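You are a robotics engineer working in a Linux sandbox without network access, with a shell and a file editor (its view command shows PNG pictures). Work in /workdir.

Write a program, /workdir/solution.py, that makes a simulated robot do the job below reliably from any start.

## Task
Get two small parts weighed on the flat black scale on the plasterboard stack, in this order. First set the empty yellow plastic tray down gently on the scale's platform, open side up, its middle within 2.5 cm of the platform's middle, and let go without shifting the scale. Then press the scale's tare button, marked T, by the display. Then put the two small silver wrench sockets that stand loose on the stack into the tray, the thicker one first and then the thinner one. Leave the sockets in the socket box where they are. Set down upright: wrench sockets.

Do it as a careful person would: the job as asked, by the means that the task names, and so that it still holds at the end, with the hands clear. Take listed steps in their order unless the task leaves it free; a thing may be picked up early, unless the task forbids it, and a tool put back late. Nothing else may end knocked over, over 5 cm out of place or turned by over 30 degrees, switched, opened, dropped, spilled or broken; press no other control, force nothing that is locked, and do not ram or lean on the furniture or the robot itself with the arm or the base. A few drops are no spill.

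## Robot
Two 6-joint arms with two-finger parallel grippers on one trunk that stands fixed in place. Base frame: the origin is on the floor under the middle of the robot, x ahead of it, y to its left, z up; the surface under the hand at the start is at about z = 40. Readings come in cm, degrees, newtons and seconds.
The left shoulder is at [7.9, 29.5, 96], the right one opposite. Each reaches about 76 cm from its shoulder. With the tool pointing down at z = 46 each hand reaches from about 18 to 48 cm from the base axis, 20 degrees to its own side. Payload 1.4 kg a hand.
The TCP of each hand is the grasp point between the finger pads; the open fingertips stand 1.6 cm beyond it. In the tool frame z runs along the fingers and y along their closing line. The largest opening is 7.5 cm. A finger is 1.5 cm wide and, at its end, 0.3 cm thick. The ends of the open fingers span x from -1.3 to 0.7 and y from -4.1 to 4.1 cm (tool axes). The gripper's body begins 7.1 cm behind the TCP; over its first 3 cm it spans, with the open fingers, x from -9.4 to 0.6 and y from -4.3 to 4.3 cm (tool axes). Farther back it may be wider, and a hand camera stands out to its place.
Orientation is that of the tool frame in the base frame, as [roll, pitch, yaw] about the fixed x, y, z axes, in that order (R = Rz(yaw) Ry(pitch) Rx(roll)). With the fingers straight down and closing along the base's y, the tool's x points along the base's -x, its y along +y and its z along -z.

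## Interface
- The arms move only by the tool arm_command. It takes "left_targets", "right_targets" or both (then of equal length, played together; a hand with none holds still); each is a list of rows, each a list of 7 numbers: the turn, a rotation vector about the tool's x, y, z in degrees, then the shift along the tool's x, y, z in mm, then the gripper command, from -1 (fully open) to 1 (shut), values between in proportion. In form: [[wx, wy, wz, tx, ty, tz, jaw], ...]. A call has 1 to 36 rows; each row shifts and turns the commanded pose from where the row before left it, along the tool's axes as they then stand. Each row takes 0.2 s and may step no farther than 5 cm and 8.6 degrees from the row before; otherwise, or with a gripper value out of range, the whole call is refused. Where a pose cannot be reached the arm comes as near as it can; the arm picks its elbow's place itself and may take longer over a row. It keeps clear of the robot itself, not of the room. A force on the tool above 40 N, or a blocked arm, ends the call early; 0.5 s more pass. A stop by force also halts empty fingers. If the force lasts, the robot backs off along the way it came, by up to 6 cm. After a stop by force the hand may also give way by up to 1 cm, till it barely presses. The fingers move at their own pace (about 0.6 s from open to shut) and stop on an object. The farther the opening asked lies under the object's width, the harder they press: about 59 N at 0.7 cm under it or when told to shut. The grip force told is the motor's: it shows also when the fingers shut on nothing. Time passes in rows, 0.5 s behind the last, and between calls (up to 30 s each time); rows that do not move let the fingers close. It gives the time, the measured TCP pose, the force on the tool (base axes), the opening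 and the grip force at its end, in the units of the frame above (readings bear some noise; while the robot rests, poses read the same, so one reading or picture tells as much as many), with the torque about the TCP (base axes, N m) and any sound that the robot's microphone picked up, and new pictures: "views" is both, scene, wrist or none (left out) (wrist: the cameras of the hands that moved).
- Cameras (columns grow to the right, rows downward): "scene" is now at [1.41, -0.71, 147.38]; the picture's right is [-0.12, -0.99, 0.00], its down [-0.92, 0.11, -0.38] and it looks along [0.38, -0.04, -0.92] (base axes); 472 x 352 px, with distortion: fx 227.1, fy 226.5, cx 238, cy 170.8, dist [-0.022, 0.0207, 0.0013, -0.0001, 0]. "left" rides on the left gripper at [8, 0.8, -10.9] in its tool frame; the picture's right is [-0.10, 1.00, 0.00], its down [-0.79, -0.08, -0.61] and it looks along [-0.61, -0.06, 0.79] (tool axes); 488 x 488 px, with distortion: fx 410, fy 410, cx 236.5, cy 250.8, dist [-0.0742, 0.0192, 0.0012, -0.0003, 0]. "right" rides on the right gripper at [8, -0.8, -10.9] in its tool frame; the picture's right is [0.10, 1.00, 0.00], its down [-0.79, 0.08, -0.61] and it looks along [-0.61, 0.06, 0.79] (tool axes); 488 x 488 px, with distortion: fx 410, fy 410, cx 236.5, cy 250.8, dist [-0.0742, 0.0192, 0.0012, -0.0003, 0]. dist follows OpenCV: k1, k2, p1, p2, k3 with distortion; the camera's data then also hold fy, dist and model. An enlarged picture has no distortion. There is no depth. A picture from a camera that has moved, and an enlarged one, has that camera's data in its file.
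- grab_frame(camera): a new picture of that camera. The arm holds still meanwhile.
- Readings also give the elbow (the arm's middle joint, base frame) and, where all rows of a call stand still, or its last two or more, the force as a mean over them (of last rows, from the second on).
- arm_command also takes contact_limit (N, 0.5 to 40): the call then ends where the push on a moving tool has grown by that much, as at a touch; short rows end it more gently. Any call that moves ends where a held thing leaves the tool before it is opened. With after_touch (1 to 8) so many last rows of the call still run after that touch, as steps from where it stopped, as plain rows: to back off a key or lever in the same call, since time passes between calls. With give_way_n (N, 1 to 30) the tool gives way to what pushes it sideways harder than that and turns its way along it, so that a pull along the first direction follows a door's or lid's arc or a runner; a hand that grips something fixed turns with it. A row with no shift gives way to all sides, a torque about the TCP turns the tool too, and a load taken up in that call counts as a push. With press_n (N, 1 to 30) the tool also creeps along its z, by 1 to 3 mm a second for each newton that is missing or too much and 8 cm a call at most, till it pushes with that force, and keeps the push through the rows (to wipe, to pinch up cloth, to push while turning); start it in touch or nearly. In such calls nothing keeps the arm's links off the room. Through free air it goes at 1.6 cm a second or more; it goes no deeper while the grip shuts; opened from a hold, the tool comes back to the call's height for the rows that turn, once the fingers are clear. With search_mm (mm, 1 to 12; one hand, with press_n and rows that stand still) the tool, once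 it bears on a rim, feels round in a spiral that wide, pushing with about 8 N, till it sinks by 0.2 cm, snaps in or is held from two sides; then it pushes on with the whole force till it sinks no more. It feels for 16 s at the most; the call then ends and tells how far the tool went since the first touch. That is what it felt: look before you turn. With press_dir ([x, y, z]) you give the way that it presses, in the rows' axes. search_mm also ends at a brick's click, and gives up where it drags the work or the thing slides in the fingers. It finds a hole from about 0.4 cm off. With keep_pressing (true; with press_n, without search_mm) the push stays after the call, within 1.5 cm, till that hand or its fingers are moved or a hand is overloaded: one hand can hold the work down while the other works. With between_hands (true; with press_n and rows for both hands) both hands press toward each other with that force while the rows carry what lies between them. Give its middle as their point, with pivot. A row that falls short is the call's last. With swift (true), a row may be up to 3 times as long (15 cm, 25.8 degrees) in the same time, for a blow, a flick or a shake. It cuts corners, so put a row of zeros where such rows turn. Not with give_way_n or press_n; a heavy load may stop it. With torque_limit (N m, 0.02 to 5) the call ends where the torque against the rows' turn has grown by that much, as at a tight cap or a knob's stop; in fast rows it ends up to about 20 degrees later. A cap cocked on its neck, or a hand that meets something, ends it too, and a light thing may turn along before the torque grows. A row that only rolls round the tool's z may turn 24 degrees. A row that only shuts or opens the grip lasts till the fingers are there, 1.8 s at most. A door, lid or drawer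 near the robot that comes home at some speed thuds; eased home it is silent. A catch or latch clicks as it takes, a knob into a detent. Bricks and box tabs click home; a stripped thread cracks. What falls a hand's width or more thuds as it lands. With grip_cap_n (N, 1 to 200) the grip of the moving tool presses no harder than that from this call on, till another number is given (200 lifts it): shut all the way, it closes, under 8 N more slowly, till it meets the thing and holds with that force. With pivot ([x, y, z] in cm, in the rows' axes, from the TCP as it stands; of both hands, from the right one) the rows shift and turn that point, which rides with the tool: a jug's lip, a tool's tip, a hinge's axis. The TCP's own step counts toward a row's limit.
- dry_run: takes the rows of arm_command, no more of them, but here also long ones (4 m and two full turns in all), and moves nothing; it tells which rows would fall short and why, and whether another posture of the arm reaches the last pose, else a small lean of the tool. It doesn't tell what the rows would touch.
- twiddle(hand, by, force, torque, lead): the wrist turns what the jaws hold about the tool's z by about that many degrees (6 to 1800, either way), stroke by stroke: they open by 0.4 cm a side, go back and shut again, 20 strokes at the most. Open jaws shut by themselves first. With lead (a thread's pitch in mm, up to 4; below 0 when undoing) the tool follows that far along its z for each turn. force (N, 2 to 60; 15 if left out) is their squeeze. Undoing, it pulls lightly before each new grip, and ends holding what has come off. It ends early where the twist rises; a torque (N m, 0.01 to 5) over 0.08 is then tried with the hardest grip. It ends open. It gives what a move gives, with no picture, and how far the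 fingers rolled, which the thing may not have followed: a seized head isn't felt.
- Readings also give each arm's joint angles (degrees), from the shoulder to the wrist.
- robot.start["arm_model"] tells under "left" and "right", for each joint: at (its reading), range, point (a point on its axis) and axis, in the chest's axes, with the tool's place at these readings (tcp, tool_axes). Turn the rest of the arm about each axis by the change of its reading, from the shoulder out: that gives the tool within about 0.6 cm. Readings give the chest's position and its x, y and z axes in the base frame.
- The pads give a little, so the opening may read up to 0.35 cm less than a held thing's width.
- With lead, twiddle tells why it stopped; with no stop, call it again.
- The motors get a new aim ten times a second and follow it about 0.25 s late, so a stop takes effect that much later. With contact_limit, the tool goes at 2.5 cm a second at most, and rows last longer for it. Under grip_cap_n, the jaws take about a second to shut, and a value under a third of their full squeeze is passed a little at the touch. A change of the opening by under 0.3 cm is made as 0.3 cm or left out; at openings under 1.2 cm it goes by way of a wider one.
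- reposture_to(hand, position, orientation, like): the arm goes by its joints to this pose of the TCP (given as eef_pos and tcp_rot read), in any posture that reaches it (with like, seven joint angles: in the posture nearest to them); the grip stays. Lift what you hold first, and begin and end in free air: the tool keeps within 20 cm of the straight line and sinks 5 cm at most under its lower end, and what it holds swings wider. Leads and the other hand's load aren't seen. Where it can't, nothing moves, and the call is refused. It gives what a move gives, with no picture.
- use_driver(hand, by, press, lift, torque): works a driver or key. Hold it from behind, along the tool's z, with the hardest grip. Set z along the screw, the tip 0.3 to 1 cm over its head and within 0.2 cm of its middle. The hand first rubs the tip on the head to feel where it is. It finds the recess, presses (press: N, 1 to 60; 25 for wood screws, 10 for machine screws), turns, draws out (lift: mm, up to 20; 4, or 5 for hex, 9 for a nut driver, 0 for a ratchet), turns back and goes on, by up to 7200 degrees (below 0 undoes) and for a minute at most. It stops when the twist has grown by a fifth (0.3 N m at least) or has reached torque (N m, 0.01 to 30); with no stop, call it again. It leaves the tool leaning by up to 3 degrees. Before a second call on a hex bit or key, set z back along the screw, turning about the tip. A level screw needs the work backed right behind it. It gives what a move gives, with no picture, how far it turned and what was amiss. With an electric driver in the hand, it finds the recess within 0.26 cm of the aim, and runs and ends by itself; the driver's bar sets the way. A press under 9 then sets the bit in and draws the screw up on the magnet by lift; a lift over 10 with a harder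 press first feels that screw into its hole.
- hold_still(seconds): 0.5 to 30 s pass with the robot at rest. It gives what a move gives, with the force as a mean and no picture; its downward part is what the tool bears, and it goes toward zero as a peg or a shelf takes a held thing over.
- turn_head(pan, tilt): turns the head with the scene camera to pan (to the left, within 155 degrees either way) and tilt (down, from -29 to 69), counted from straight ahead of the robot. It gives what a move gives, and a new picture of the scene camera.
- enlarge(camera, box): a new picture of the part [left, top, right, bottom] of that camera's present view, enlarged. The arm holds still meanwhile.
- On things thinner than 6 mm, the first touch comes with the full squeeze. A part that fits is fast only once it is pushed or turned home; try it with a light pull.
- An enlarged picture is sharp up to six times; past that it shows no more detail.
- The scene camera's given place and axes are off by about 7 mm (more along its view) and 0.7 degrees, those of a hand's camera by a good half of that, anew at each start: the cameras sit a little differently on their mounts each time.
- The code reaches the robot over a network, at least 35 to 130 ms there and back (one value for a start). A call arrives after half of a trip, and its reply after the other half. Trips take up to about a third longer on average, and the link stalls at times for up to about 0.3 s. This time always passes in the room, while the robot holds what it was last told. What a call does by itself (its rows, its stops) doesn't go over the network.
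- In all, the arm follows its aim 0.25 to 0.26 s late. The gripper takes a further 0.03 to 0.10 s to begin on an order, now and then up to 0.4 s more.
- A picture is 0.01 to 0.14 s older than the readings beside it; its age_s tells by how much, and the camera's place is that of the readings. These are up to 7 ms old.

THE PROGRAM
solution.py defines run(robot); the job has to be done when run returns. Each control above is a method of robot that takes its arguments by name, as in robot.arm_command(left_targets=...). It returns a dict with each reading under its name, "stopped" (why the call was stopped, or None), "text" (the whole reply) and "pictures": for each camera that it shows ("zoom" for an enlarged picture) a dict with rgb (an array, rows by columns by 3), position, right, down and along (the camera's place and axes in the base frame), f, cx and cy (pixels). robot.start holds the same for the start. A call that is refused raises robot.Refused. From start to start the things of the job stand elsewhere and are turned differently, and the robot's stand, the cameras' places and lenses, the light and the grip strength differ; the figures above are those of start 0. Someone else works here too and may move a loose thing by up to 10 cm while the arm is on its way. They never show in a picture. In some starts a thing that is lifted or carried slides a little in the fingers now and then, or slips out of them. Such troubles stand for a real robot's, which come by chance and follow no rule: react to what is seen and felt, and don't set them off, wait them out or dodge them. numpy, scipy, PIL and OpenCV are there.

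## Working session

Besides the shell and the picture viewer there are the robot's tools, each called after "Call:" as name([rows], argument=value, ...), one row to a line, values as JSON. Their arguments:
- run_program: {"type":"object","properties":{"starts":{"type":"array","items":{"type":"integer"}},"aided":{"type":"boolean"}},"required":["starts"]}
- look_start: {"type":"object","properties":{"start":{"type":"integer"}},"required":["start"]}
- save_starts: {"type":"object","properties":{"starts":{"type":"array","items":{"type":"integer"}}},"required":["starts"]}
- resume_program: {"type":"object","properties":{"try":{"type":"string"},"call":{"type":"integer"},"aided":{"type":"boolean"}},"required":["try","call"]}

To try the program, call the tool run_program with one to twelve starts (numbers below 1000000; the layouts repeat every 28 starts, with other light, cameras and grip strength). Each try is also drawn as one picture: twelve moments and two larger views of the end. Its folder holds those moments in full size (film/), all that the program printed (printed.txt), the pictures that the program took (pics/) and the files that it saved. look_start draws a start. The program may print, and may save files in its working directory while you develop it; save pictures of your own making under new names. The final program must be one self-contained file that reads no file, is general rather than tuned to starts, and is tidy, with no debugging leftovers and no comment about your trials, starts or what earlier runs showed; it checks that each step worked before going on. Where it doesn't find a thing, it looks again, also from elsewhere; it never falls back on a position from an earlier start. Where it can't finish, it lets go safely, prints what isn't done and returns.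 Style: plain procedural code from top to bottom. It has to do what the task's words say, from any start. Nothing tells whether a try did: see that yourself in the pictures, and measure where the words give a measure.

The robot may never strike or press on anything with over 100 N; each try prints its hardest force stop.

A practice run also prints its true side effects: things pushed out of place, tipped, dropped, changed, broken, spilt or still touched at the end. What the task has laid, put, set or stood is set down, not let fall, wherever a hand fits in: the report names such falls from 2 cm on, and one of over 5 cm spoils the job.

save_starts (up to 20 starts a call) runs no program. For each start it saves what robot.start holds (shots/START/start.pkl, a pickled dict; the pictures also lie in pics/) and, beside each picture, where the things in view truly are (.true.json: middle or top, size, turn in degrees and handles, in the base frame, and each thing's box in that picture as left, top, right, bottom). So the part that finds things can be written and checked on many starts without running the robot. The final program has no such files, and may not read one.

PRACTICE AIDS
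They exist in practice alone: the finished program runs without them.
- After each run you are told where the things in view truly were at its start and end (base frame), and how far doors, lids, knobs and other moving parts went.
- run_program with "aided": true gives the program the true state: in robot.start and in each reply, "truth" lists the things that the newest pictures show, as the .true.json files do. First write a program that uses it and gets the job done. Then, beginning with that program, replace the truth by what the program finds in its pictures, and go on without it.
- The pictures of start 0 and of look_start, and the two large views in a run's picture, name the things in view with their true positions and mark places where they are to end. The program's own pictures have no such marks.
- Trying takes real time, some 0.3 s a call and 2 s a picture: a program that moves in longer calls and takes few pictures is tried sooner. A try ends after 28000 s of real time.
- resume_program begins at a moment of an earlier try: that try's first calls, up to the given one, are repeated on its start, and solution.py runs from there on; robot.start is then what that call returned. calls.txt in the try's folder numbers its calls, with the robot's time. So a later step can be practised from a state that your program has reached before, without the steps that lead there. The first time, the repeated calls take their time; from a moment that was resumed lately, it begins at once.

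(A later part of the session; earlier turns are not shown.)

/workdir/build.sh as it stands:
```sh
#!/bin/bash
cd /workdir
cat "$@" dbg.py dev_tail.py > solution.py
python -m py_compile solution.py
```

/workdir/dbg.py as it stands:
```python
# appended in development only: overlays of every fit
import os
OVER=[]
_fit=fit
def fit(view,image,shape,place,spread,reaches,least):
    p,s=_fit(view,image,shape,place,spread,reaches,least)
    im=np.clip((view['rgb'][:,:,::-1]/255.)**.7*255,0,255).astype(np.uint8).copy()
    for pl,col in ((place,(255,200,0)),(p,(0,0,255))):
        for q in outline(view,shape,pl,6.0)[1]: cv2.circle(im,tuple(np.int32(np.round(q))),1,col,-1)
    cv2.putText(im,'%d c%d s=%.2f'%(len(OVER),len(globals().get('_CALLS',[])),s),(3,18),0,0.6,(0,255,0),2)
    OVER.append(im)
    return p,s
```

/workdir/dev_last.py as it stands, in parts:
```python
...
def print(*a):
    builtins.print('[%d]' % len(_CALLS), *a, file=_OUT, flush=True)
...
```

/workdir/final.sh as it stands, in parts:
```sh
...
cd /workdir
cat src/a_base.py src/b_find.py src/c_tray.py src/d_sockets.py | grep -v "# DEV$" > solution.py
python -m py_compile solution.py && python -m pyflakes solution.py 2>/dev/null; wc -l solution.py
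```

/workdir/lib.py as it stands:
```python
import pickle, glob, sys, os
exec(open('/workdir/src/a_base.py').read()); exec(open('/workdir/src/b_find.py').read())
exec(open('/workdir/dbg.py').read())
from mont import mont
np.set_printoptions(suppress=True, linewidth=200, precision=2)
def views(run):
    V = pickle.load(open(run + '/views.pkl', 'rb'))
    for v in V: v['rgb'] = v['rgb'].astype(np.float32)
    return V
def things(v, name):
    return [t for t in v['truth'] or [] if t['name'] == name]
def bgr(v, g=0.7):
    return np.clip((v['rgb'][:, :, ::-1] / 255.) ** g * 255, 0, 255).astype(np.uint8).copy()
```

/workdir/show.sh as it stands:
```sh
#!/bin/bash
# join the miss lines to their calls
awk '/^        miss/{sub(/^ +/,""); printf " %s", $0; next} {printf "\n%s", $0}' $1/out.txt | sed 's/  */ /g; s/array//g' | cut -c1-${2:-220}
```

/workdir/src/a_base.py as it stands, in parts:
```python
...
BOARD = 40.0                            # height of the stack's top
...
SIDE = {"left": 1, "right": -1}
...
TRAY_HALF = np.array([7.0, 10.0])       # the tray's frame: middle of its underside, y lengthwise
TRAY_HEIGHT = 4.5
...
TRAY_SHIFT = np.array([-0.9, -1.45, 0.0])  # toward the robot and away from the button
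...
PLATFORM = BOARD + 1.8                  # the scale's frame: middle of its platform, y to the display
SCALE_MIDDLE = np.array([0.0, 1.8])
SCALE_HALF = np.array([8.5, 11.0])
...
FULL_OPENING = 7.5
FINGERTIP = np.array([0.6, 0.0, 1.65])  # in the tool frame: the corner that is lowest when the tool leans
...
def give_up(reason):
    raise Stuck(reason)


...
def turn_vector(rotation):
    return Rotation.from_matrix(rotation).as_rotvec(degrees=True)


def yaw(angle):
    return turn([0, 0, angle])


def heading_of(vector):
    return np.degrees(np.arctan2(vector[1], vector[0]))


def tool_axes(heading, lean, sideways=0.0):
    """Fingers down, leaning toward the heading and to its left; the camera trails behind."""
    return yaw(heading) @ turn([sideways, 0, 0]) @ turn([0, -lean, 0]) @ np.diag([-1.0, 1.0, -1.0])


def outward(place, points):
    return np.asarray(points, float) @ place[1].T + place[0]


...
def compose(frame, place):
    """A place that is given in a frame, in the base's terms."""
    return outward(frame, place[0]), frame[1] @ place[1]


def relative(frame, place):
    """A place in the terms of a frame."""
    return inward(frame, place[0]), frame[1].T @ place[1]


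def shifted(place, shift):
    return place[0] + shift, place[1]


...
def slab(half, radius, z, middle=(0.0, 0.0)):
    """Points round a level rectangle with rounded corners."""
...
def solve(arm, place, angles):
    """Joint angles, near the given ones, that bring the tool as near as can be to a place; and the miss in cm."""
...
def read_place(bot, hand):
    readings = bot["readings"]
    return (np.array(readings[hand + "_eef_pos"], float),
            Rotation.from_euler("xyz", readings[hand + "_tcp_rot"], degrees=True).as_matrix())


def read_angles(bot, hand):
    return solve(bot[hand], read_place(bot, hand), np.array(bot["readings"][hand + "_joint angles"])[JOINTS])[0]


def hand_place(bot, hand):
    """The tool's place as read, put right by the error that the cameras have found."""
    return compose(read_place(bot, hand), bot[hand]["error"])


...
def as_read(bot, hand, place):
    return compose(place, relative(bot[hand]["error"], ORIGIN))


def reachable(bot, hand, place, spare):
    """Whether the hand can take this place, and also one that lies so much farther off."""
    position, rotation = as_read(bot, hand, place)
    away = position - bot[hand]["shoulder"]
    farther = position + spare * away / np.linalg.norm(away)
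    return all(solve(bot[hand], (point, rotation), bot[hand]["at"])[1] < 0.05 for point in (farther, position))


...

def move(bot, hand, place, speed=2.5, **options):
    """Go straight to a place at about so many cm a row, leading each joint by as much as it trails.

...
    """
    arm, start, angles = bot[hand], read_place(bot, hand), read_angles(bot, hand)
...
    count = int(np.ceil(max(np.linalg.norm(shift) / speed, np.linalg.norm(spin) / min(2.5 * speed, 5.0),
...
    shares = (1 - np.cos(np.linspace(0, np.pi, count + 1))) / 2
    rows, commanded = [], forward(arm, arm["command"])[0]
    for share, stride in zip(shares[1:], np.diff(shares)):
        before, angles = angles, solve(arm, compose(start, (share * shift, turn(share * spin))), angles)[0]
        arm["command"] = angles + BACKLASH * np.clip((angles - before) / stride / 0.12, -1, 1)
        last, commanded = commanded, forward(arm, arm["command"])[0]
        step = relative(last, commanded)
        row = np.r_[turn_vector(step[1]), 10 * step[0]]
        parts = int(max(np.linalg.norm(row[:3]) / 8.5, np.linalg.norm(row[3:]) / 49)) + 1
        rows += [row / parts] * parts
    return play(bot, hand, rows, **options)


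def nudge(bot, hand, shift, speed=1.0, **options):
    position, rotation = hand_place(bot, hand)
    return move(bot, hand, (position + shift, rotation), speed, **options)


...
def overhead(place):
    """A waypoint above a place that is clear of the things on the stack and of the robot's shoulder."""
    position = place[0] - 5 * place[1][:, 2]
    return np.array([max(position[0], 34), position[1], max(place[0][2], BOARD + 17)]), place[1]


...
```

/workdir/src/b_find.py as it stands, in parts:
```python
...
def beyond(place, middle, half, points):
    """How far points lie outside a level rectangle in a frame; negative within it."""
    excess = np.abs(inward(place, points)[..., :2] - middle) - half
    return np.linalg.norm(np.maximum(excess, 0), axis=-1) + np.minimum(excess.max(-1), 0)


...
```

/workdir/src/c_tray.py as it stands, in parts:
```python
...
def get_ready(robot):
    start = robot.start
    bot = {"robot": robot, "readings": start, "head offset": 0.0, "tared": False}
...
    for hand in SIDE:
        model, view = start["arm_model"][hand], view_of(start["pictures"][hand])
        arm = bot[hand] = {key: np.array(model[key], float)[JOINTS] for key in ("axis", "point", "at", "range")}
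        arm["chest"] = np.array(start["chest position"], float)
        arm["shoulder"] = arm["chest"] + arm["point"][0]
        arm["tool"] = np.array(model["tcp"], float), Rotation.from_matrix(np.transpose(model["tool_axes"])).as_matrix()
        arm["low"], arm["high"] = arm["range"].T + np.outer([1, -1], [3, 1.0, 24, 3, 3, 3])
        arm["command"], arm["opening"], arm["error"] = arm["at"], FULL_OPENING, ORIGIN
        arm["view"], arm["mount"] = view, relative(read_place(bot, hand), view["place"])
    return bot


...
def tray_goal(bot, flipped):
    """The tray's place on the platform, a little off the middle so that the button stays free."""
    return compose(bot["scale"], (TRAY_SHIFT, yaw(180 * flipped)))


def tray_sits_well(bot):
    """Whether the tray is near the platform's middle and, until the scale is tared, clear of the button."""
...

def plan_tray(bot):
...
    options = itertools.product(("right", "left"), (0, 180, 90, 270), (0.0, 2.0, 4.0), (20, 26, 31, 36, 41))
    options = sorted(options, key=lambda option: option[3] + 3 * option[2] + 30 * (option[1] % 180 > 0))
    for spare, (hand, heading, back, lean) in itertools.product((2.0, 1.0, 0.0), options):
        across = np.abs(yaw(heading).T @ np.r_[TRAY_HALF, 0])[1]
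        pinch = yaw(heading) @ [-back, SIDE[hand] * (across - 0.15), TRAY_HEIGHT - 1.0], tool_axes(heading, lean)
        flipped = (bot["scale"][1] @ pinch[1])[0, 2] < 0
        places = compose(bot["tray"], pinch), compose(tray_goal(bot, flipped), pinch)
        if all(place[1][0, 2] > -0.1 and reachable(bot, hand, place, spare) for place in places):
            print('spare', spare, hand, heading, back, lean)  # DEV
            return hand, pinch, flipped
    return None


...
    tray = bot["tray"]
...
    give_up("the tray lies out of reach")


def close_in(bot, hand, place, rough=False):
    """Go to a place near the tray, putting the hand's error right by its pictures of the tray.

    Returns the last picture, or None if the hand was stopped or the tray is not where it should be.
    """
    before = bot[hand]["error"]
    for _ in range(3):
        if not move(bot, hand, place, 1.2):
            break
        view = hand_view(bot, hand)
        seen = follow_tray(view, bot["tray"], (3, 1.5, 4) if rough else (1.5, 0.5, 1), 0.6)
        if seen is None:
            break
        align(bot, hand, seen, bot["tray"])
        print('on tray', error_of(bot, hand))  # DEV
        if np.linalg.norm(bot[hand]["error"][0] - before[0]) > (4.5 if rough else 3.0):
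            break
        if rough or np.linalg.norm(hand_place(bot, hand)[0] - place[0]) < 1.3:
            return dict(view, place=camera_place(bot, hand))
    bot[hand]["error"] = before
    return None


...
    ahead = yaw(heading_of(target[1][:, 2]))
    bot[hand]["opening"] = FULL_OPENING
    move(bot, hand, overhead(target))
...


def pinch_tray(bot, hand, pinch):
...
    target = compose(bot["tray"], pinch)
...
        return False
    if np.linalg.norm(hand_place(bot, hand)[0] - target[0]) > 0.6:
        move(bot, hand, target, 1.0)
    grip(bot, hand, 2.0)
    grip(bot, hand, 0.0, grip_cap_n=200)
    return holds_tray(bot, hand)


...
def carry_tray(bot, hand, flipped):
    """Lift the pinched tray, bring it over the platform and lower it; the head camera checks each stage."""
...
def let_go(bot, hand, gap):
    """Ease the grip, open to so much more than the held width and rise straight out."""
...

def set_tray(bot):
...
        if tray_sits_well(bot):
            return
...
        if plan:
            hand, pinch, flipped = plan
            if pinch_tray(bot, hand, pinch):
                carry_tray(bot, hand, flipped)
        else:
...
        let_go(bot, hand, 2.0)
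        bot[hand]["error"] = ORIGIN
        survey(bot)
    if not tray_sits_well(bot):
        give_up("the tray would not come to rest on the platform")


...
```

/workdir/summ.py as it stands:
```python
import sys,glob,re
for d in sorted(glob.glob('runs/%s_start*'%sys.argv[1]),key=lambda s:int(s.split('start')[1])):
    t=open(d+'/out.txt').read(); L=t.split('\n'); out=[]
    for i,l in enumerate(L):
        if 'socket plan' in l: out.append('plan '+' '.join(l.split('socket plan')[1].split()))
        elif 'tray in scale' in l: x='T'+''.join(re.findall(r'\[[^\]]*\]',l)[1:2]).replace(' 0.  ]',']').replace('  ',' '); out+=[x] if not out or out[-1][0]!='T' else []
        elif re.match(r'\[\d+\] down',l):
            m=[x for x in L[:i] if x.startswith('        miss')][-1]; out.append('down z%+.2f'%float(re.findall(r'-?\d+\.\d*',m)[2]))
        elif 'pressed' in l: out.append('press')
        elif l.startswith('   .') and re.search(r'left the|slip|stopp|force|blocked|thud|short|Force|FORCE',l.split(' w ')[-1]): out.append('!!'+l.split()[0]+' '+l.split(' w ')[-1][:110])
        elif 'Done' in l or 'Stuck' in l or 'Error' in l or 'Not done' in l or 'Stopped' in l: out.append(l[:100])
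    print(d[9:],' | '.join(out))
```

```bash
cd /workdir && python - <<'EOF'
p='src/a_base.py'; s=open(p).read()
old=s[s.index('def move(bot'):s.index('    shares = (1 - np.cos')]
new='''def move(bot, hand, place, speed=2.5, **options):
    """Go straight to a place at about so many cm a row, leading each joint by as much as it trails.

    Where the joints have to turn far for a short way, the move is slowed, or the arm would swing.
    """
    arm, start, angles = bot[hand], read_place(bot, hand), read_angles(bot, hand)
    goal = as_read(bot, hand, place)
    shift, spin = relative(start, goal)
    spin, sweep = turn_vector(spin), np.abs(solve(arm, goal, angles)[0] - angles).max()
    count = int(np.ceil(max(np.linalg.norm(shift) / speed, np.linalg.norm(spin) / min(2.5 * speed, 5.0),
                            sweep / max(1.5 * speed, 1.0), 2)))
'''
s=s.replace(old,new)
open(p,'w').write(s)

p='src/c_tray.py'; s=open(p).read()
old=s[s.index('def plan_tray(bot)'):s.index('def close_in(')]
new='''def plan_tray(bot):
    """A hand and a pinch on one wall (in the tray's frame) with which it reaches the tray and its goal, or None."""
    options = itertools.product(("right", "left"), (0, 180, 90, 270), (0.0, 2.0, 4.0), (20, 26, 31, 36, 41))
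    options = sorted(options, key=lambda option: option[3] + 3 * option[2] + 30 * (option[1] % 180 > 0))
    for spare, (hand, heading, back, lean) in itertools.product((2.0, 1.0, 0.0), options):
        across = np.abs(yaw(heading).T @ np.r_[TRAY_HALF, 0])[1]
        pinch = yaw(heading) @ [-back, SIDE[hand] * (across - 0.15), TRAY_HEIGHT - 1.0], tool_axes(heading, lean)
        flipped = (bot["scale"][1] @ pinch[1])[0, 2] < 0
        places = compose(bot["tray"], pinch), compose(tray_goal(bot, flipped), pinch)
        if all(place[1][0, 2] > -0.1 and reachable(bot, hand, place, spare) for place in places):
            print('spare', spare, hand, heading, back, lean)  # DEV
            return hand, pinch, flipped
    return None


def plan_draw(bot):
    """A hand, a place with its fingertips just inside the tray's near wall, and a free way toward the robot."""
    tray = bot["tray"]
    heading = max((0, 90, 180, 270), key=lambda angle: (tray[1] @ yaw(angle))[0, 0])
    tip = yaw(heading) @ [2.0 - np.abs(yaw(heading).T @ np.r_[TRAY_HALF, 0])[0], 0, TRAY_HEIGHT - 1.2]
    corners = outward(tray, slab(TRAY_HALF, 1.0, 0.0))
    for length, spare, hand, lean in itertools.product((9, 6, 3), (1.5, 0.0), SIDE, (26, 36, 44)):
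        axes, pull = tool_axes(heading, lean), tray[1] @ yaw(heading) @ [-length, 0, 0]
        hook = compose(tray, (tip - axes @ FINGERTIP, axes))
        if ((tray[0] + pull)[0] > NEAREST and beyond(bot["scale"], SCALE_MIDDLE, SCALE_HALF, corners + pull).min() > 1
                and reachable(bot, hand, hook, spare)):
            print('draw', length, spare, hand, lean)  # DEV
            return hand, hook, pull
    give_up("the tray lies out of reach")


'''
s=s.replace(old,new)
old=s[s.index('def pinch_tray(bot'):s.index('    if np.linalg.norm(hand_place(bot, hand)[0] - target[0]) > 0.6:')]
new='''def reach_rim(bot, hand, target, room):
    """Lead the open fingers to a place at the tray's rim, coming down from so far back; tell whether they got there."""
    ahead = yaw(heading_of(target[1][:, 2]))
    bot[hand]["opening"] = FULL_OPENING
    move(bot, hand, overhead(target))
    return all(close_in(bot, hand, shifted(target, ahead @ [-back, 0, height]), rough=height > 5)
               for back, height in ((room + 7, 7.5), (room, 4.0), (0, 0)))


def pinch_tray(bot, hand, pinch):
    """Bring the fingers down either side of the wall, clear of the near rim, and shut them."""
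    target = compose(bot["tray"], pinch)
    if not reach_rim(bot, hand, target, 3.0 - 0.75 * np.abs(pinch[0][:2]).min()):
        return False
'''
s=s.replace(old,new)
old=s[s.index('def set_tray(bot)'):s.index('        let_go(bot, hand, 2.0)')]
new='''def set_tray(bot):
    """Move the tray until the head sees it sit well on the platform. If it stands too far off, slide it nearer first."""
    for _ in range(7):
        if tray_sits_well(bot):
            return
        plan = plan_tray(bot)
        plan = None if bot.pop("force draw", False) else plan  # DEV
        if plan:
            hand, pinch, flipped = plan
            if pinch_tray(bot, hand, pinch):
                carry_tray(bot, hand, flipped)
        else:
            hand, hook, pull = plan_draw(bot)
            if reach_rim(bot, hand, hook, 0.0):
                nudge(bot, hand, pull)
'''
s=s.replace(old,new)
s=s.replace('''"tared": False}
''','''"tared": False}
    bot["force draw"] = FORCE_DRAW  # DEV
''')
open(p,'w').write(s)
p='src/a_base.py'; s=open(p).read()
s=s.replace('''PLATFORM = BOARD + 1.8 ''','''NEAREST = 42.0                          # the tray is slid no nearer than this, for the stack's edge
FORCE_DRAW = True  # DEV
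PLATFORM = BOARD + 1.8 ''')
open(p,'w').write(s)
EOF
./build.sh src/a_base.py src/b_find.py src/c_tray.py src/d_sockets.py && echo built
```

```text
built
```

Call:
run_program(starts=[53,46,66,55,20,15], aided=true)

```text
start 53: the program ran to its end; ended at 179 s after 125 calls; force stops 0; side effects: none; picture: runs/023_start53/film.png
truly, at the start (base frame, cm): tees tray middle [55.6, -28.2, 42.2], turned -178.0 degrees; mixing scale pan top [49.0, 3.2, 41.8], turned -178.0 degrees; mixing scale tare button middle [43.3, 13.4, 41.9], slid to -0.0 (shut 0.0, open 0.2); wrench socket middle [52.4, 19.1, 41.3], turned -105.0 degrees; tees tray top [55.6, -28.2, 40.3], turned -178.0 degrees; wrench socket middle [41.3, 20.1, 41.3], turned 122.0 degrees; mixing scale middle [49.0, 5.0, 40.9], turned -178.0 degrees; grey wire offcut middle [52.9, 37.7, 40.7]; battery pack middle [53.4, -57.9, 43.8], turned -176.0 degrees; twin and earth drum middle [44.2, 49.0, 45.5], turned -150.0 degrees; angle grinder middle [69.3, -56.3, 46.0], turned -176.0 degrees; angle grinder switch middle [71.8, -56.6, 46.8], slid to 0.0 (shut 0.0, open 1.2)
truly, at the end (base frame, cm): tees tray middle [48.9, 1.6, 44.0], turned -179.0 degrees; mixing scale pan top [49.0, 3.2, 41.8], turned -178.0 degrees; mixing scale tare button middle [43.3, 13.4, 41.9], slid to -0.0 (shut 0.0, open 0.2); wrench socket middle [44.5, 7.2, 43.5], turned -91.0 degrees; tees tray top [48.9, 1.6, 42.1], turned -179.0 degrees; wrench socket middle [44.9, 2.4, 43.5], turned 122.0 degrees; twin and earth drum middle [44.2, 49.0, 45.5], turned -150.0 degrees; battery pack middle [53.4, -57.9, 43.8], turned -176.0 degrees; grey wire offcut middle [52.9, 37.7, 40.7]
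truly, parts that move: mixing scale tare button slides from 0 (shut) to 2 (open) mm: -0 at the start, -0 to 2 on the way, -0 at the end; angle grinder switch slides from 0 (shut) to 12 (open) mm: 0 at the start, 0 to 0 on the way, 0 at the end; bare grinder spindle turns from 0 (shut) to 360 (open) degrees: -0 at the start, -0 to -0 on the way, -0 at the end; black tool case lid turns from 0 (shut) to 105 (open) degrees: -0 at the start, -0 to -0 on the way, -0 at the end; black tool case handle turns from 0 (shut) to 90 (open) degrees: -0 at the start, -0 to -0 on the way, -0 at the end

start 46: the program ran to its end; ended at 180 s after 122 calls; force stops 0; side effects: none; picture: runs/023_start46/film.png
truly, at the start (base frame, cm): tees tray middle [54.1, -19.8, 42.2], turned -178.0 degrees; mixing scale pan top [54.1, 3.2, 41.8], turned -178.0 degrees; mixing scale tare button middle [48.3, 13.4, 41.9], slid to -0.0 (shut 0.0, open 0.2); wrench socket middle [47.8, 19.3, 41.3], turned -21.0 degrees; tees tray top [54.1, -19.8, 40.3], turned -178.0 degrees; wrench socket middle [39.4, 21.5, 41.3], turned -110.0 degrees; mixing scale middle [54.0, 5.0, 40.9], turned -178.0 degrees; battery pack middle [58.4, -57.9, 43.8], turned -176.0 degrees; grey wire offcut middle [57.9, 37.7, 40.7]; twin and earth drum middle [49.2, 49.0, 45.5], turned -150.0 degrees
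truly, at the end (base frame, cm): tees tray middle [53.4, 1.5, 44.0], turned -179.0 degrees; mixing scale pan top [54.1, 3.2, 41.8], turned -178.0 degrees; mixing scale tare button middle [48.3, 13.4, 41.9], slid to -0.0 (shut 0.0, open 0.2); wrench socket middle [49.7, 7.1, 43.5], turned -24.0 degrees; tees tray top [53.4, 1.5, 42.1], turned -179.0 degrees; wrench socket middle [49.6, 3.1, 43.5], turned -109.0 degrees; twin and earth drum middle [49.2, 49.0, 45.5], turned -150.0 degrees; battery pack middle [58.4, -57.9, 43.8], turned -176.0 degrees; grey wire offcut middle [57.9, 37.7, 40.7]
truly, parts that move: mixing scale tare button slides from 0 (shut) to 2 (open) mm: -0 at the start, -0 to 2 on the way, -0 at the end; black tool case lid turns from 0 (shut) to 105 (open) degrees: -0 at the start, -0 to -0 on the way, -0 at the end

start 66: the program ran to its end; ended at 180 s after 124 calls; force stops 0; side effects: none; picture: runs/023_start66/film.png
truly, at the start (base frame, cm): tees tray middle [58.7, -26.8, 42.2], turned -178.0 degrees; mixing scale pan top [54.0, 3.2, 41.8], turned -178.0 degrees; mixing scale tare button middle [48.3, 13.4, 41.9], slid to -0.0 (shut 0.0, open 0.2); wrench socket middle [52.0, 19.0, 41.3], turned -180.0 degrees; tees tray top [58.7, -26.8, 40.3], turned -178.0 degrees; wrench socket middle [37.8, 20.0, 41.3], turned 58.0 degrees; mixing scale middle [54.0, 5.0, 40.9], turned -178.0 degrees; battery pack middle [58.4, -57.9, 43.8], turned -176.0 degrees
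truly, at the end (base frame, cm): tees tray middle [53.8, 1.6, 44.0], turned -179.0 degrees; mixing scale pan top [54.0, 3.2, 41.8], turned -178.0 degrees; mixing scale tare button middle [48.3, 13.4, 41.9], slid to -0.0 (shut 0.0, open 0.2); wrench socket middle [49.6, 6.9, 43.5], turned 177.0 degrees; tees tray top [53.8, 1.6, 42.1], turned -179.0 degrees; wrench socket middle [51.9, 3.6, 43.5], turned 29.0 degrees; twin and earth drum middle [49.2, 49.0, 45.5], turned -150.0 degrees; battery pack middle [58.4, -57.9, 43.8], turned -176.0 degrees; grey wire offcut middle [57.9, 37.7, 40.7]
truly, parts that move: mixing scale tare button slides from 0 (shut) to 2 (open) mm: -0 at the start, -0 to 2 on the way, -0 at the end; bare grinder spindle turns from 0 (shut) to 360 (open) degrees: -0 at the start, -0 to -0 on the way, -0 at the end; black tool case lid turns from 0 (shut) to 105 (open) degrees: -0 at the start, -0 to -0 on the way, -0 at the end; black tool case handle turns from 0 (shut) to 90 (open) degrees: -0 at the start, -0 to -0 on the way, -0 at the end

start 55: the program ran to its end; ended at 171 s after 125 calls; force stops 0; side effects: none; picture: runs/023_start55/film.png
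truly, at the start (base frame, cm): tees tray middle [57.0, -23.6, 42.2], turned -178.0 degrees; mixing scale pan top [49.0, 3.2, 41.8], turned -178.0 degrees; mixing scale tare button middle [43.3, 13.4, 41.9], slid to -0.0 (shut 0.0, open 0.2); wrench socket middle [45.4, 20.1, 41.3], turned 128.0 degrees; tees tray top [57.0, -23.6, 40.3], turned -178.0 degrees; wrench socket middle [35.8, 19.4, 41.3], turned -142.0 degrees; mixing scale middle [49.0, 5.0, 40.9], turned -178.0 degrees; grey wire offcut middle [52.9, 37.7, 40.7]; twin and earth drum middle [44.2, 49.0, 45.5], turned -150.0 degrees
truly, at the end (base frame, cm): tees tray middle [48.5, 1.6, 44.0], turned -179.0 degrees; mixing scale pan top [49.0, 3.2, 41.8], turned -178.0 degrees; mixing scale tare button middle [43.3, 13.4, 41.9], slid to -0.0 (shut 0.0, open 0.2); wrench socket middle [43.8, 7.1, 43.5], turned 127.0 degrees; tees tray top [48.5, 1.6, 42.1], turned -179.0 degrees; wrench socket middle [47.9, 6.8, 43.5], turned -157.0 degrees; twin and earth drum middle [44.2, 49.0, 45.5], turned -150.0 degrees; battery pack middle [53.4, -57.9, 43.8], turned -176.0 degrees; grey wire offcut middle [52.9, 37.7, 40.7]
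truly, parts that move: mixing scale tare button slides from 0 (shut) to 2 (open) mm: -0 at the start, -0 to 2 on the way, -0 at the end; bare grinder spindle turns from 0 (shut) to 360 (open) degrees: -0 at the start, -0 to -0 on the way, -0 at the end; black tool case lid turns from 0 (shut) to 105 (open) degrees: -0 at the start, -0 to -0 on the way, -0 at the end; black tool case handle turns from 0 (shut) to 90 (open) degrees: -0 at the start, -0 to -0 on the way, -0 at the end

start 20: the program ran to its end; ended at 174 s after 128 calls; force stops 0; side effects: none; picture: runs/023_start20/film.png
truly, at the start (base frame, cm): tees tray middle [58.2, -19.2, 42.2], turned -178.0 degrees; mixing scale pan top [49.0, 8.2, 41.8], turned -178.0 degrees; mixing scale tare button middle [43.3, 18.4, 41.9], slid to -0.0 (shut 0.0, open 0.2); wrench socket middle [47.0, 24.0, 41.3], turned -180.0 degrees; tees tray top [58.2, -19.2, 40.3], turned -178.0 degrees; wrench socket middle [37.0, 28.4, 41.3], turned 56.0 degrees; mixing scale middle [49.0, 10.0, 40.9], turned -178.0 degrees; battery pack middle [53.4, -52.9, 43.8], turned -176.0 degrees; grey wire offcut middle [52.9, 42.7, 40.7]; twin and earth drum middle [44.2, 54.0, 45.5], turned -150.0 degrees; angle grinder middle [69.3, -51.3, 46.0], turned -176.0 degrees; angle grinder switch middle [71.8, -51.6, 46.8], slid to 0.0 (shut 0.0, open 1.2)
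truly, at the end (base frame, cm): tees tray middle [49.1, 6.9, 44.0], turned -179.0 degrees; mixing scale pan top [49.0, 8.2, 41.8], turned -178.0 degrees; mixing scale tare button middle [43.3, 18.4, 41.9], slid to -0.0 (shut 0.0, open 0.2); wrench socket middle [45.0, 12.1, 43.5], turned 179.0 degrees; tees tray top [49.1, 6.9, 42.1], turned -179.0 degrees; wrench socket middle [44.8, 7.6, 43.5], turned 56.0 degrees; twin and earth drum middle [44.2, 54.0, 45.5], turned -150.0 degrees; battery pack middle [53.4, -52.9, 43.8], turned -176.0 degrees; grey wire offcut middle [52.9, 42.7, 40.7]
truly, parts that move: mixing scale tare button slides from 0 (shut) to 2 (open) mm: -0 at the start, -0 to 2 on the way, -0 at the end; angle grinder switch slides from 0 (shut) to 12 (open) mm: 0 at the start, 0 to 0 on the way, 0 at the end; black tool case lid turns from 0 (shut) to 105 (open) degrees: -0 at the start, -0 to -0 on the way, -0 at the end

start 15: the program ran to its end; ended at 213 s after 146 calls; force stops 1, the hardest at 40 N; side effects: none; picture: runs/023_start15/film.png
truly, at the start (base frame, cm): tees tray middle [55.7, -30.9, 42.2], turned -178.0 degrees; mixing scale pan top [49.0, -1.8, 41.8], turned -178.0 degrees; mixing scale tare button middle [43.3, 8.4, 41.9], slid to -0.0 (shut 0.0, open 0.2); wrench socket middle [53.4, 14.2, 41.3], turned -164.0 degrees; tees tray top [55.7, -30.9, 40.3], turned -178.0 degrees; wrench socket middle [41.9, 16.6, 41.3], turned 154.0 degrees; mixing scale middle [49.0, 0.0, 40.9], turned -178.0 degrees; grey wire offcut middle [52.9, 32.7, 40.7]; twin and earth drum middle [44.2, 44.0, 45.5], turned -150.0 degrees
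truly, at the end (base frame, cm): tees tray middle [49.4, -3.3, 44.0], turned -179.0 degrees; mixing scale pan top [49.0, -1.8, 41.8], turned -178.0 degrees; mixing scale tare button middle [43.3, 8.4, 41.9], slid to -0.0 (shut 0.0, open 0.2); wrench socket middle [46.1, 2.3, 43.5], turned -157.0 degrees; tees tray top [49.4, -3.3, 42.1], turned -179.0 degrees; wrench socket middle [50.1, 1.3, 43.5], turned 124.0 degrees; twin and earth drum middle [44.2, 44.0, 45.5], turned -150.0 degrees; grey wire offcut middle [52.9, 32.7, 40.7]; battery pack middle [53.4, -62.9, 43.8], turned -176.0 degrees
truly, parts that move: mixing scale tare button slides from 0 (shut) to 2 (open) mm: -0 at the start, -0 to 2 on the way, -0 at the end; bare grinder spindle turns from 0 (shut) to 360 (open) degrees: -0 at the start, -0 to -0 on the way, -0 at the end; black tool case lid turns from 0 (shut) to 105 (open) degrees: -0 at the start, -0 to -0 on the way, -0 at the end; black tool case handle turns from 0 (shut) to 90 (open) degrees: -0 at the start, -0 to -0 on the way, -0 at the end
```

```bash
cd /workdir && python summ.py 023; for s in 53 46 66 55 20 15; do grep -h -A0 "draw\|tray in scale" runs/023_start$s/out.txt | head -4 | cut -c1-130; done; ./show.sh runs/023_start15 250 | grep -n -B12 -A14 -i "force\|stopp" | head -70
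```

```text
start15 T[ 5.7 -29.21 -1.8 ] | down z+0.53 | T[-0.03 -1.31 ] | press | T[-0.01 -1.32 ] | plan 1.2 0.4 left 24 -30 [-4. 5.5 0.4] 0 | !!.80 0.4 0.0  ['left hand out of reach, approached as far as the arm can: row 1 (row 1: the arm is stretched; short | !!.82 1.1 0.0 stopped in row 3 (left hand): the force on the tool passed its limit at 40 N (the readings are from af | T[-0.02 -1.32 ] | plan 1.2 0.4 left 30 -15 [-4. 5.5 0.4] 0 | down z-0.13 | T[ 0.  -1.38 ] | plan 2.2 0.4 left 36 0 [1. 5. 0.4] -30 | down z-0.19 | T[ 0.05 -1.44 ] | [146] Done: the tray stands on the tared scale with both sockets in it.
start20 T[ 8.24 -27.59 -1.8 ] | down z+0.22 | T[-0.18 -1.27 ] | press | T[-0.18 -1.26 ] | plan 2.2 0.4 left 18 0 [-4. 5.5 0.4] 0 | down z+0.13 | T[-0.15 -1.27 ] | plan 2.2 0.4 left 18 0 [-4. 1. 0.4] 0 | down z+0.15 | T[-0.15 -1.27 ] | [128] Done: the tray stands on the tared scale with both sockets in it.
start46 T[ -0.75 -23.12 -1.8 ] | down z+0.00 | T[-0.59 -1.51 ] | press | T[-0.58 -1.51 ] | plan 1.2 0.4 left 36 0 [-3.5 5.5 0.4] 0 | down z+0.08 | T[-0.63 -1.51 ] | plan 0.0 0.1 left 36 0 [-4. 1.5 0.4] 0 | down z+0.21 | T[-0.88 -1.57 ] | [122] Done: the tray stands on the tared scale with both sockets in it.
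start53 T[ 5.43 -31.39 -1.8 ] | down z+0.10 | T[-0.42 -1.5 ] | press | T[-0.42 -1.51 ] | plan 1.2 0.4 left 24 -15 [-4. 5.5 0.4] 0 | down z-0.01 | T[-0.41 -1.51 ] | plan 2.2 0.4 left 24 0 [-4. 1. 0.4] 0 | down z+0.21 | T[-0.43 -1.49 ] | [125] Done: the tray stands on the tared scale with both sockets in it.
start55 T[ 7.15 -27.08 -1.8 ] | down z+0.18 | T[-0.67 -1.48 ] | press | T[-0.64 -1.49 ] | plan 2.2 0.4 left 18 0 [-4. 5.5 0.4] 0 | down z-0.06 | T[-0.63 -1.49 ] | plan 2.2 0.4 left 24 0 [-0.5 5.5 0.4] -15 | down z+0.12 | T[-0.61 -1.52 ] | [125] Done: the tray stands on the tared scale with both sockets in it.
start66 T[ 3.69 -30.19 -1.8 ] | down z+0.03 | T[-0.45 -1.49 ] | press | T[-0.44 -1.49 ] | plan 2.2 0.4 left 36 0 [-3.5 5.5 0.4] 0 | down z-0.09 | T[-0.47 -1.48 ] | plan 0.5 0.4 left 36 0 [-1.5 2. 0.4] -30 | down z-0.03 | T[-0.46 -1.5 ] | [124] Done: the tray stands on the tared scale with both sockets in it.
[17] tray in scale [  5.43 -31.39  -1.8 ] -0.2 ['TRUE', ([55.6, -28.2, 42.2], -178.0, [40.0, 44.5])]
--
[17] draw 9 1.5 right 26
--
[13] tray in scale [ -0.75 -23.12  -1.8 ] -0.2 ['TRUE', ([54.1, -19.8, 42.2], -178.0, [40.0, 44.5])]
--
[13] draw 9 1.5 right 26
--
[13] tray in scale [  3.69 -30.19  -1.8 ] -0.2 ['TRUE', ([58.7, -26.8, 42.2], -178.0, [40.0, 44.5])]
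--
[13] draw 9 1.5 right 26
--
[17] tray in scale [  7.15 -27.08  -1.8 ] -0.0 ['TRUE', ([57.0, -23.6, 42.2], -178.0, [40.0, 44.5])]
--
[17] draw 9 1.5 right 26
--
[19] tray in scale [  8.24 -27.59  -1.8 ] -0.2 ['TRUE', ([58.2, -19.2, 42.2], -178.0, [40.0, 44.5])]
--
[19] draw 9 1.5 right 26
--
[13] tray in scale [  5.7  -29.21  -1.8 ] -0.1 ['TRUE', ([55.7, -30.9, 42.2], -178.0, [40.0, 44.5])]
--
[13] draw 9 1.5 right 26
--
93- .73 109.7 l 16 [53.52, 14.04, 48.69] F [-4.9, 2.4, 5.0] w 3.8 0.1 miss [-0.05 0.03 -0.09] [0. 0.1 0.4]
94-[74] socket support 0.88 0.91 [ 1.5 -2.6 0. ]
95-[74] socket [-0.25 -0.6 -0.17] ('err', [0.37, 1.81, -0.0], [-2.8, 3.2, 0.3]) off [0.21 0.62 6.08]
96- .75 111.7 l 6 [53.36, 13.37, 45.51] F [-7.7, 3.4, 6.6] w 3.8 0.0 miss [ 0.04 -0.05 -0.11] [ 0.2 -0.1 -0. ]
97-[76] socket support 0.73 0.81 [ 2.1 -1.4 0. ]
98-[76] socket [-0.01 -0.18 -0.12] ('err', [0.39, 1.96, -0.16], [-2.8, 3.2, 0.3]) off [0.04 0.13 3.01]
99- .77 115.5 l 15 [57.98, 11.66, 47.62] F [-20.3, 7.8, 26.7] w 3.8 0.0 miss [ 4.67 -1.58 5.13] [-1.2 -6. 0.4]
100-[78] socket support 0.97 0.94 [-2.1 -1.8 0. ]
101-[78] at socket [ 0.27 -0.23 -0.74] [ 4.67 -1.58 5.13]
102- .79 117.1 l 2 {'grip_cap_n': 200} [58.01, 11.65, 47.62] F [-14.3, 4.8, 22.0] w 0.0 45.8 
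103- .80 119.8 l 2 [58.4, 11.77, 48.21] F [-1.2, 0.2, 1.1] w 0.4 0.0 ['left hand out of reach, approached as far as the arm can: row 1 (row 1: the arm is stretched; short by 0.0 cm and 6.0 degrees)']
104- .81 121.0 l 2 [58.38, 11.73, 48.21] F [-3.7, 1.7, 2.4] w 1.1 0.0 
105: .82 122.5 l 19 [53.49, 13.09, 42.91] F [2.2, 0.0, -3.4] w 1.1 0.0 stopped in row 3 (left hand): the force on the tool passed its limit at 40 N (the readings are from after the stop); the commanded pose is now the measured one ['stops so far: 1, the 
106- .83 126.3 l 16 [51.46, 14.3, 57.22] F [2.1, -1.1, -3.6] w 1.1 0.0 ['stops so far: 1, the hardest at 40 N'] miss [0.12 0.06 0.09] [0.1 0.4 0.1]
107- .84 129.5 l 13 [30.39, 42.98, 72.27] F [2.1, -0.1, -4.0] w 1.1 0.1 ['stops so far: 1, the hardest at 40 N'] miss [-0.02 -0.05 0.3 ] [ 0.2 -0.1 -0.1]
108-[85] tray in scale [-0.02 -1.32 0. ] -0.1 ['TRUE', ([49.2, -3.2, 44.0], -179.0, [41.8, 46.3])]
109-[87] hole [42.8 17.4 40. ] 1.54 0.79
110-[87] hole [53.2 15.5 40. ] 1.79 0.75
111-[87] socket plan 1.2 0.4 left 30 -15 [-4. 5.5 0.4] 0
112- .88 134.6 l 15 [51.18, 16.3, 57.06] F [-5.3, 2.4, 3.8] w 3.8 0.1 ['stops so far: 1, the hardest at 40 N'] miss [-0.18 0.25 0.06] [-0. 0.2 -0.1]
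113- .89 136.0 l 4 [49.29, 16.61, 54.81] F [1.0, 0.8, 1.1] w 3.8 0.1 ['stops so far: 1, the hardest at 40 N'] miss [ 0.32 -0.08 0.04] [0. 0. 0.]
114-[90] socket support 0.89 0.85 [-1.3 -0.8 0. ]
115-[90] socket [ 0.07 -2.38 0.18] ('err', [0.71, 2.28, -0.04], [0.0, 0.0, 0.0]) off [-3.53 3.32 12.31]
116- .91 138.9 l 9 [52.67, 13.32, 48.36] F [3.5, 0.0, -1.9] w 3.8 0.1 ['stops so far: 1, the hardest at 40 N'] miss [-0.11 0.02 -0.27] [-0.2 0. -0.1]
117-[92] socket support 0.9 0.86 [-3.2 -2.5 -0. ]
118-[92] socket [-0.5 0.16 -0.02] ('err', [0.24, 2.26, 0.21], [-0.0, 0.0, -0.0]) off [ 0.39 -0.14 5.74]
119- .93 140.4 l 4 [51.84, 13.68, 45.32] F [-2.4, 0.4, 4.0] w 3.8 0.0 ['stops so far: 1, the hardest at 40 N'] miss [-0.43 0.22 -0.3 ] [-0.1 0.3 0.1]
```

```bash
cd /workdir && python t_sing.py runs/023_start15 left 71 84 2>&1 | sed '/---/,$d' | cut -c1-330; python - <<'EOF'
import pickle,numpy as np
np.set_printoptions(suppress=True,linewidth=200,precision=2)
M,S=pickle.load(open('runs/023_start15/moves.pkl','rb'))
for m in M:
    if 73<=m['call']<=83:
        h=m['hand']; print(m['call'],len(m['rows']),m['read'][h+'_joint angles'],m['read'][h+'_eef_pos'],np.array(m['rows'])[:,:6].sum(0), m['read'][h+'_elbow'])
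        if m['call'] in(77,82): print(np.array(m['rows'])[:,:6]); print([l for l in m['read']['text'].split('\n') if not l.startswith(('left_','right_','truth'))])
EOF
grep -n "hole" runs/023_start15/out.txt | head -8; cat t_show.py
```

```text
71 cmd [47.42 16.61 56.1 ] read [48.05, 16.4, 54.9] model [78.83 86.59 -5.69] true [78.9 86.5 -5.6] [([74.6, 85.2], np.float64(0.0)), ([75.1, 87.2], np.float64(0.0)), ([75.7, 89.0], np.float64(0.0)), ([75.9, 89.7], np.float64(0.0))]
73 cmd [52.91 13.92 49.92] read [53.52, 14.04, 48.69] model [98.44 57.74 -2.07] true [98.5 57.7 -2. ] [([91.7, 67.5], np.float64(0.0)), ([93.0, 65.6], np.float64(0.01)), ([94.0, 64.1], np.float64(0.01)), ([94.6, 63.1], np.float64(0.0)), ([94.8, 62.7], np.float64(0.0))]
75 cmd [52.65 13.44 46.75] read [53.36, 13.37, 45.51] model [107.13  46.56   0.13] true [107.2  46.5   0.2] [([96.7, 60.7], np.float64(0.01)), ([98.6, 58.5], np.float64(0.0)), ([100.5, 56.3], np.float64(0.0)), ([101.9, 54.6], np.float64(0.01)), ([102.5, 53.9], np.float64(0.0))]
77 cmd [52.88 13.21 44.11] read [57.98, 11.66, 47.62] model [111.44  32.16   4.1 ] true [111.5  32.    4.2] [([110.2, 43.4], np.float64(0.0)), ([110.6, 43.0], np.float64(0.0)), ([110.1, 43.6], np.float64(0.0)), ([110.2, 43.8], np.float64(0.0)), ([110.2, 43.8], np.float64(0.0))]
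79 cmd [52.88 13.21 44.11] read [58.01, 11.65, 47.62] model [111.61  31.79   4.32] true [111.6  31.7   4.4] [([110.2, 43.8], np.float64(0.0)), ([110.2, 43.8], np.float64(0.0))]
80 cmd [52.88 13.21 44.11] read [58.4, 11.77, 48.21] model [110.68  32.19   4.77] true [110.7  32.2   4.7] [([110.2, 43.8], np.float64(0.0)), ([110.2, 43.8], np.float64(0.0))]
81 cmd [52.88 13.21 44.11] read [58.38, 11.73, 48.21] model [110.6   32.38   4.63] true [110.6  32.4   4.6] [([110.2, 43.8], np.float64(0.0)), ([110.2, 43.8], np.float64(0.0))]
82 cmd [54.23 12.87 50.55] read [53.49, 13.09, 42.91] model [112.96  43.6   -8.02] true [113.   43.5  -8. ] [([96.4, 59.1], np.float64(0.0)), ([95.9, 59.6], np.float64(0.0)), ([95.5, 60.1], np.float64(0.0)), ([95.2, 60.3], np.float64(0.0)), ([95.2, 60.4], np.float64(0.0))]
83 cmd [53.14 13.71 65.3 ] read [51.46, 14.3, 57.22] model [ 76.21  89.69 -16.85] true [ 76.2  89.6 -16.8] [([68.4, 85.2], np.float64(0.0)), ([66.7, 86.3], np.float64(0.0)), ([65.4, 87.1], np.float64(0.01)), ([64.7, 87.5], np.float64(0.0)), ([64.4, 87.7], np.float64(0.0))]
84 cmd [32.97 42.36 82.13] read [30.39, 42.98, 72.27] model [ 34.93 125.78  17.64] true [ 34.9 125.8  17.6] [([28.8, 115.5], np.float64(0.0)), ([26.5, 115.2], np.float64(0.0)), ([25.3, 113.8], np.float64(0.0)), ([24.5, 113.2], np.float64(0.0)), ([24.3, 113.0], np.float64(0.01))]
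73 16 [16.7, 98.5, 0.0, 57.7, -2.0, 81.2, -12.0] [53.52, 14.04, 48.69] [  0.32  -5.75   0.15 -31.21   8.85  80.48] [32.88, 21.89, 92.09]
75 6 [17.4, 107.2, 0.0, 46.5, 0.2, 81.4, -10.9] [53.36, 13.37, 45.51] [-0.5   0.1  -0.41 14.01 -3.9  28.66] [32.0, 21.81, 88.22]
77 15 [17.7, 111.5, 0.0, 32.0, 4.2, 81.6, -10.5] [57.98, 11.66, 47.62] [-0.5  -1.07  0.15  8.94  0.58 25.08] [31.3, 21.89, 86.31]
[[ 0.02  0.09 -0.01  1.36 -0.04  1.57]
 [-0.01  0.    0.    0.44  0.    0.86]
 [-0.01  0.    0.    0.71  0.    1.4 ]
 [-0.02  0.    0.    0.95  0.    1.87]
 [-0.02  0.01  0.    1.15 -0.    2.26]
 [-0.02  0.01  0.    1.3  -0.    2.55]
 [-0.02  0.01  0.    1.39 -0.    2.73]
 [-0.02  0.01  0.    1.42 -0.    2.8 ]
 [-0.02  0.02  0.    1.34  0.02  2.82]
 [-0.02  0.01  0.    1.29 -0.    2.56]
 [-0.02  0.01  0.    1.15 -0.    2.27]
 [-0.15 -0.63  0.08 -1.11  0.37  1.88]
 [-0.12 -0.45  0.05 -3.21  0.35 -1.09]
 [-0.05 -0.12  0.01  0.56 -0.09  0.45]
 [-0.02 -0.04  0.    0.19 -0.03  0.15]]
['time: 115.5', "left joints allow a turn about the tool's z of: [110.0, -10.0]", 'chest position: [0.0, -0.01, 96.0]', 'chest axes: [[1.0, 0.0, 0.0], [0.0, 1.0, 0.0], [0.0, 0.0, 1.0]]', 'head pan, tilt: [-0.1, 66.0]']
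79 2 [17.7, 111.6, 0.0, 31.7, 4.4, 81.6, -10.5] [58.01, 11.65, 47.62] [0. 0. 0. 0. 0. 0.] [31.3, 21.89, 86.31]
80 2 [17.5, 110.7, 0.0, 32.2, 4.7, 81.6, -10.6] [58.4, 11.77, 48.21] [0. 0. 0. 0. 0. 0.] [31.49, 22.01, 86.7]
81 2 [17.6, 110.6, 0.0, 32.4, 4.6, 81.6, -10.6] [58.38, 11.73, 48.21] [0. 0. 0. 0. 0. 0.] [31.51, 21.89, 86.7]
82 19 [17.7, 113.0, 0.0, 43.5, -8.0, 81.6, -10.4] [53.49, 13.09, 42.91] [ -0.15  -0.93   0.15 -42.41   1.35 -50.49] [31.1, 22.0, 85.71]
[[ -0.07  -0.95   0.2  -12.44   2.51  -4.76]
 [ -0.03   0.01  -0.01  -0.6    0.    -0.93]
 [ -0.01   0.    -0.01  -0.99  -0.04  -1.54]
 [ -0.01   0.    -0.01  -1.35  -0.06  -2.1 ]
 [ -0.01   0.    -0.    -1.68  -0.07  -2.59]
 [ -0.     0.    -0.    -1.96  -0.08  -3.01]
 [ -0.    -0.    -0.    -2.19  -0.09  -3.35]
 [ -0.    -0.    -0.    -2.35  -0.1   -3.6 ]
 [ -0.    -0.    -0.    -2.46  -0.1   -3.75]
 [ -0.    -0.    -0.    -2.5   -0.1   -3.8 ]
 [ -0.    -0.     0.    -2.46  -0.1   -3.74]
 [ -0.    -0.     0.    -2.36  -0.09  -3.59]
 [ -0.    -0.    -0.    -2.2   -0.09  -3.33]
 [ -0.    -0.    -0.    -1.98  -0.08  -2.99]
 [ -0.    -0.    -0.    -1.7   -0.07  -2.57]
 [ -0.    -0.    -0.    -1.37  -0.05  -2.07]
 [ -0.    -0.    -0.    -1.01  -0.04  -1.52]
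 [ -0.    -0.    -0.    -0.61  -0.02  -0.93]
 [ -0.01   0.    -0.01  -0.2   -0.    -0.31]]
['time: 122.5', "left joints allow a turn about the tool's z of: [110.0, -130.0]", 'chest position: [0.0, -0.01, 96.0]', 'chest axes: [[1.0, 0.0, 0.0], [0.0, 1.0, 0.0], [0.0, 0.0, 1.0]]', 'head pan, tilt: [-0.1, 66.0]', 'stops so far: 1, the hardest at 40 N', 'stopped in row 3 (left hand): the force on the tool passed its limit at 40 N (the readings are from after the stop); the commanded pose is now the measured one']
83 16 [17.0, 76.2, 0.0, 89.6, -16.8, 81.3, -11.1] [51.46, 14.3, 57.22] [   0.13   -0.1     0.04  -60.12   -3.88 -135.45] [32.4, 21.89, 102.29]
117:[69] hole [42.8 17.4 40. ] 1.53 0.79
118:[69] hole [54.3 14.9 40. ] 1.75 0.74
148:[87] hole [42.8 17.4 40. ] 1.54 0.79
149:[87] hole [53.2 15.5 40. ] 1.79 0.75
197:[115] hole [46.8  3.1 42.2] 1.74 0.74
198:[116] hole [42.8 17.3 40. ] 1.51 0.78
199:[116] hole [47.8  3.2 40. ] 1.78 0.75
251:[146] hole [46.9  3.1 42.2] 1.73 0.76
from lib import *
V=views(sys.argv[1]); lo,hi=int(sys.argv[2]),int(sys.argv[3]); cols=int(sys.argv[4]); sc=float(sys.argv[5])
ims=[]
for v in V:
    if lo<=v['call']<=hi:
        im=cv2.resize(bgr(v),None,fx=sc,fy=sc,interpolation=cv2.INTER_AREA); cv2.putText(im,str(v['call']),(3,16),0,.55,(0,255,0),2); ims.append(im)
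cv2.imwrite('v/a.png',mont(ims,cols))
```

```bash
cd /workdir && python t_show.py runs/023_start15 72 92 4 0.6; python - <<'EOF'
exec(open('/workdir/lib.py').read())
for v in views('runs/023_start15'):
    if 68<=v['call']<=92: print(v['call'],v['cam'],[(t['size'][0],t['centre'],t.get('foot_top_z')) for t in things(v,'wrench socket') if 'centre' in t], v.get('tool',[0])[0])
EOF
./show.sh runs/023_start15 220 | sed -n 84,94p
```

```text
68 scene [(2.6, [53.4, 14.2, 41.3], [40.0, 42.6]), (2.3, [41.9, 16.6, 41.3], [40.0, 42.6])] 0
69 scene [(2.6, [53.4, 14.2, 41.3], [40.0, 42.6]), (2.3, [41.9, 16.6, 41.3], [40.0, 42.6])] 0
72 left [(2.6, [53.4, 14.2, 41.3], [40.0, 42.6]), (2.3, [41.9, 16.6, 41.3], [40.0, 42.6])] [50.66 17.2  54.7 ]
74 left [(2.6, [53.4, 14.2, 41.3], [40.0, 42.6]), (2.3, [41.9, 16.6, 41.3], [40.0, 42.6])] [53.92 15.16 48.28]
76 left [(2.6, [53.4, 14.2, 41.3], [40.0, 42.6]), (2.3, [41.9, 16.6, 41.3], [40.0, 42.6])] [54.   15.08 45.25]
78 left [(2.6, [53.4, 14.2, 41.3], [40.0, 42.6]), (2.3, [41.9, 16.6, 41.3], [40.0, 42.6])] [58.64 13.55 47.49]
85 scene [(2.6, [52.3, 14.8, 41.3], [40.0, 42.6]), (2.3, [41.9, 16.6, 41.3], [40.0, 42.6])] 0
86 scene [(2.6, [52.3, 14.8, 41.3], [40.0, 42.6]), (2.3, [41.9, 16.6, 41.3], [40.0, 42.6])] 0
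87 scene [(2.6, [52.3, 14.8, 41.3], [40.0, 42.6]), (2.3, [41.9, 16.6, 41.3], [40.0, 42.6])] 0
90 left [(2.6, [52.3, 14.8, 41.3], [40.0, 42.6]), (2.3, [41.9, 16.6, 41.3], [40.0, 42.6])] [49.29 16.61 54.81]
92 left [(2.6, [52.3, 14.8, 41.3], [40.0, 42.6]), (2.3, [41.9, 16.6, 41.3], [40.0, 42.6])] [52.64 15.69 48.05]
[66] display 1.03 2.9
[67] tray in scale [ 0. -1.32 0. ] -0.1 ['TRUE', ([49.2, -3.2, 44.0], -179.0, [41.8, 46.3])]
[69] hole [42.8 17.4 40. ] 1.53 0.79
[69] hole [54.3 14.9 40. ] 1.75 0.74
[69] socket plan 1.2 0.4 left 24 -30 [-4. 5.5 0.4] 0
 .70 104.2 l 16 [50.16, 15.45, 57.3] F [-0.5, 0.4, 1.4] w 3.8 0.1 miss [0.09 0.39 0.09] [-0.4 0.1 0. ]
 .71 105.7 l 4 [48.05, 16.4, 54.9] F [0.2, -0.9, 1.9] w 3.8 0.1 miss [ 0.13 0.09 -0.07] [-0.2 -0.2 0.4]
[72] socket support 0.84 0.82 [ 2.5 -1.4 0. ]
[72] socket [ 2.24 -0.34 0.18] ('err', [0.38, 1.18, 0.21], [-2.8, 3.2, 0.3]) off [-5.55 2.41 12.15]
 .73 109.7 l 16 [53.52, 14.04, 48.69] F [-4.9, 2.4, 5.0] w 3.8 0.1 miss [-0.05 0.03 -0.09] [0. 0.1 0.4]
[74] socket support 0.88 0.91 [ 1.5 -2.6 0. ]
```

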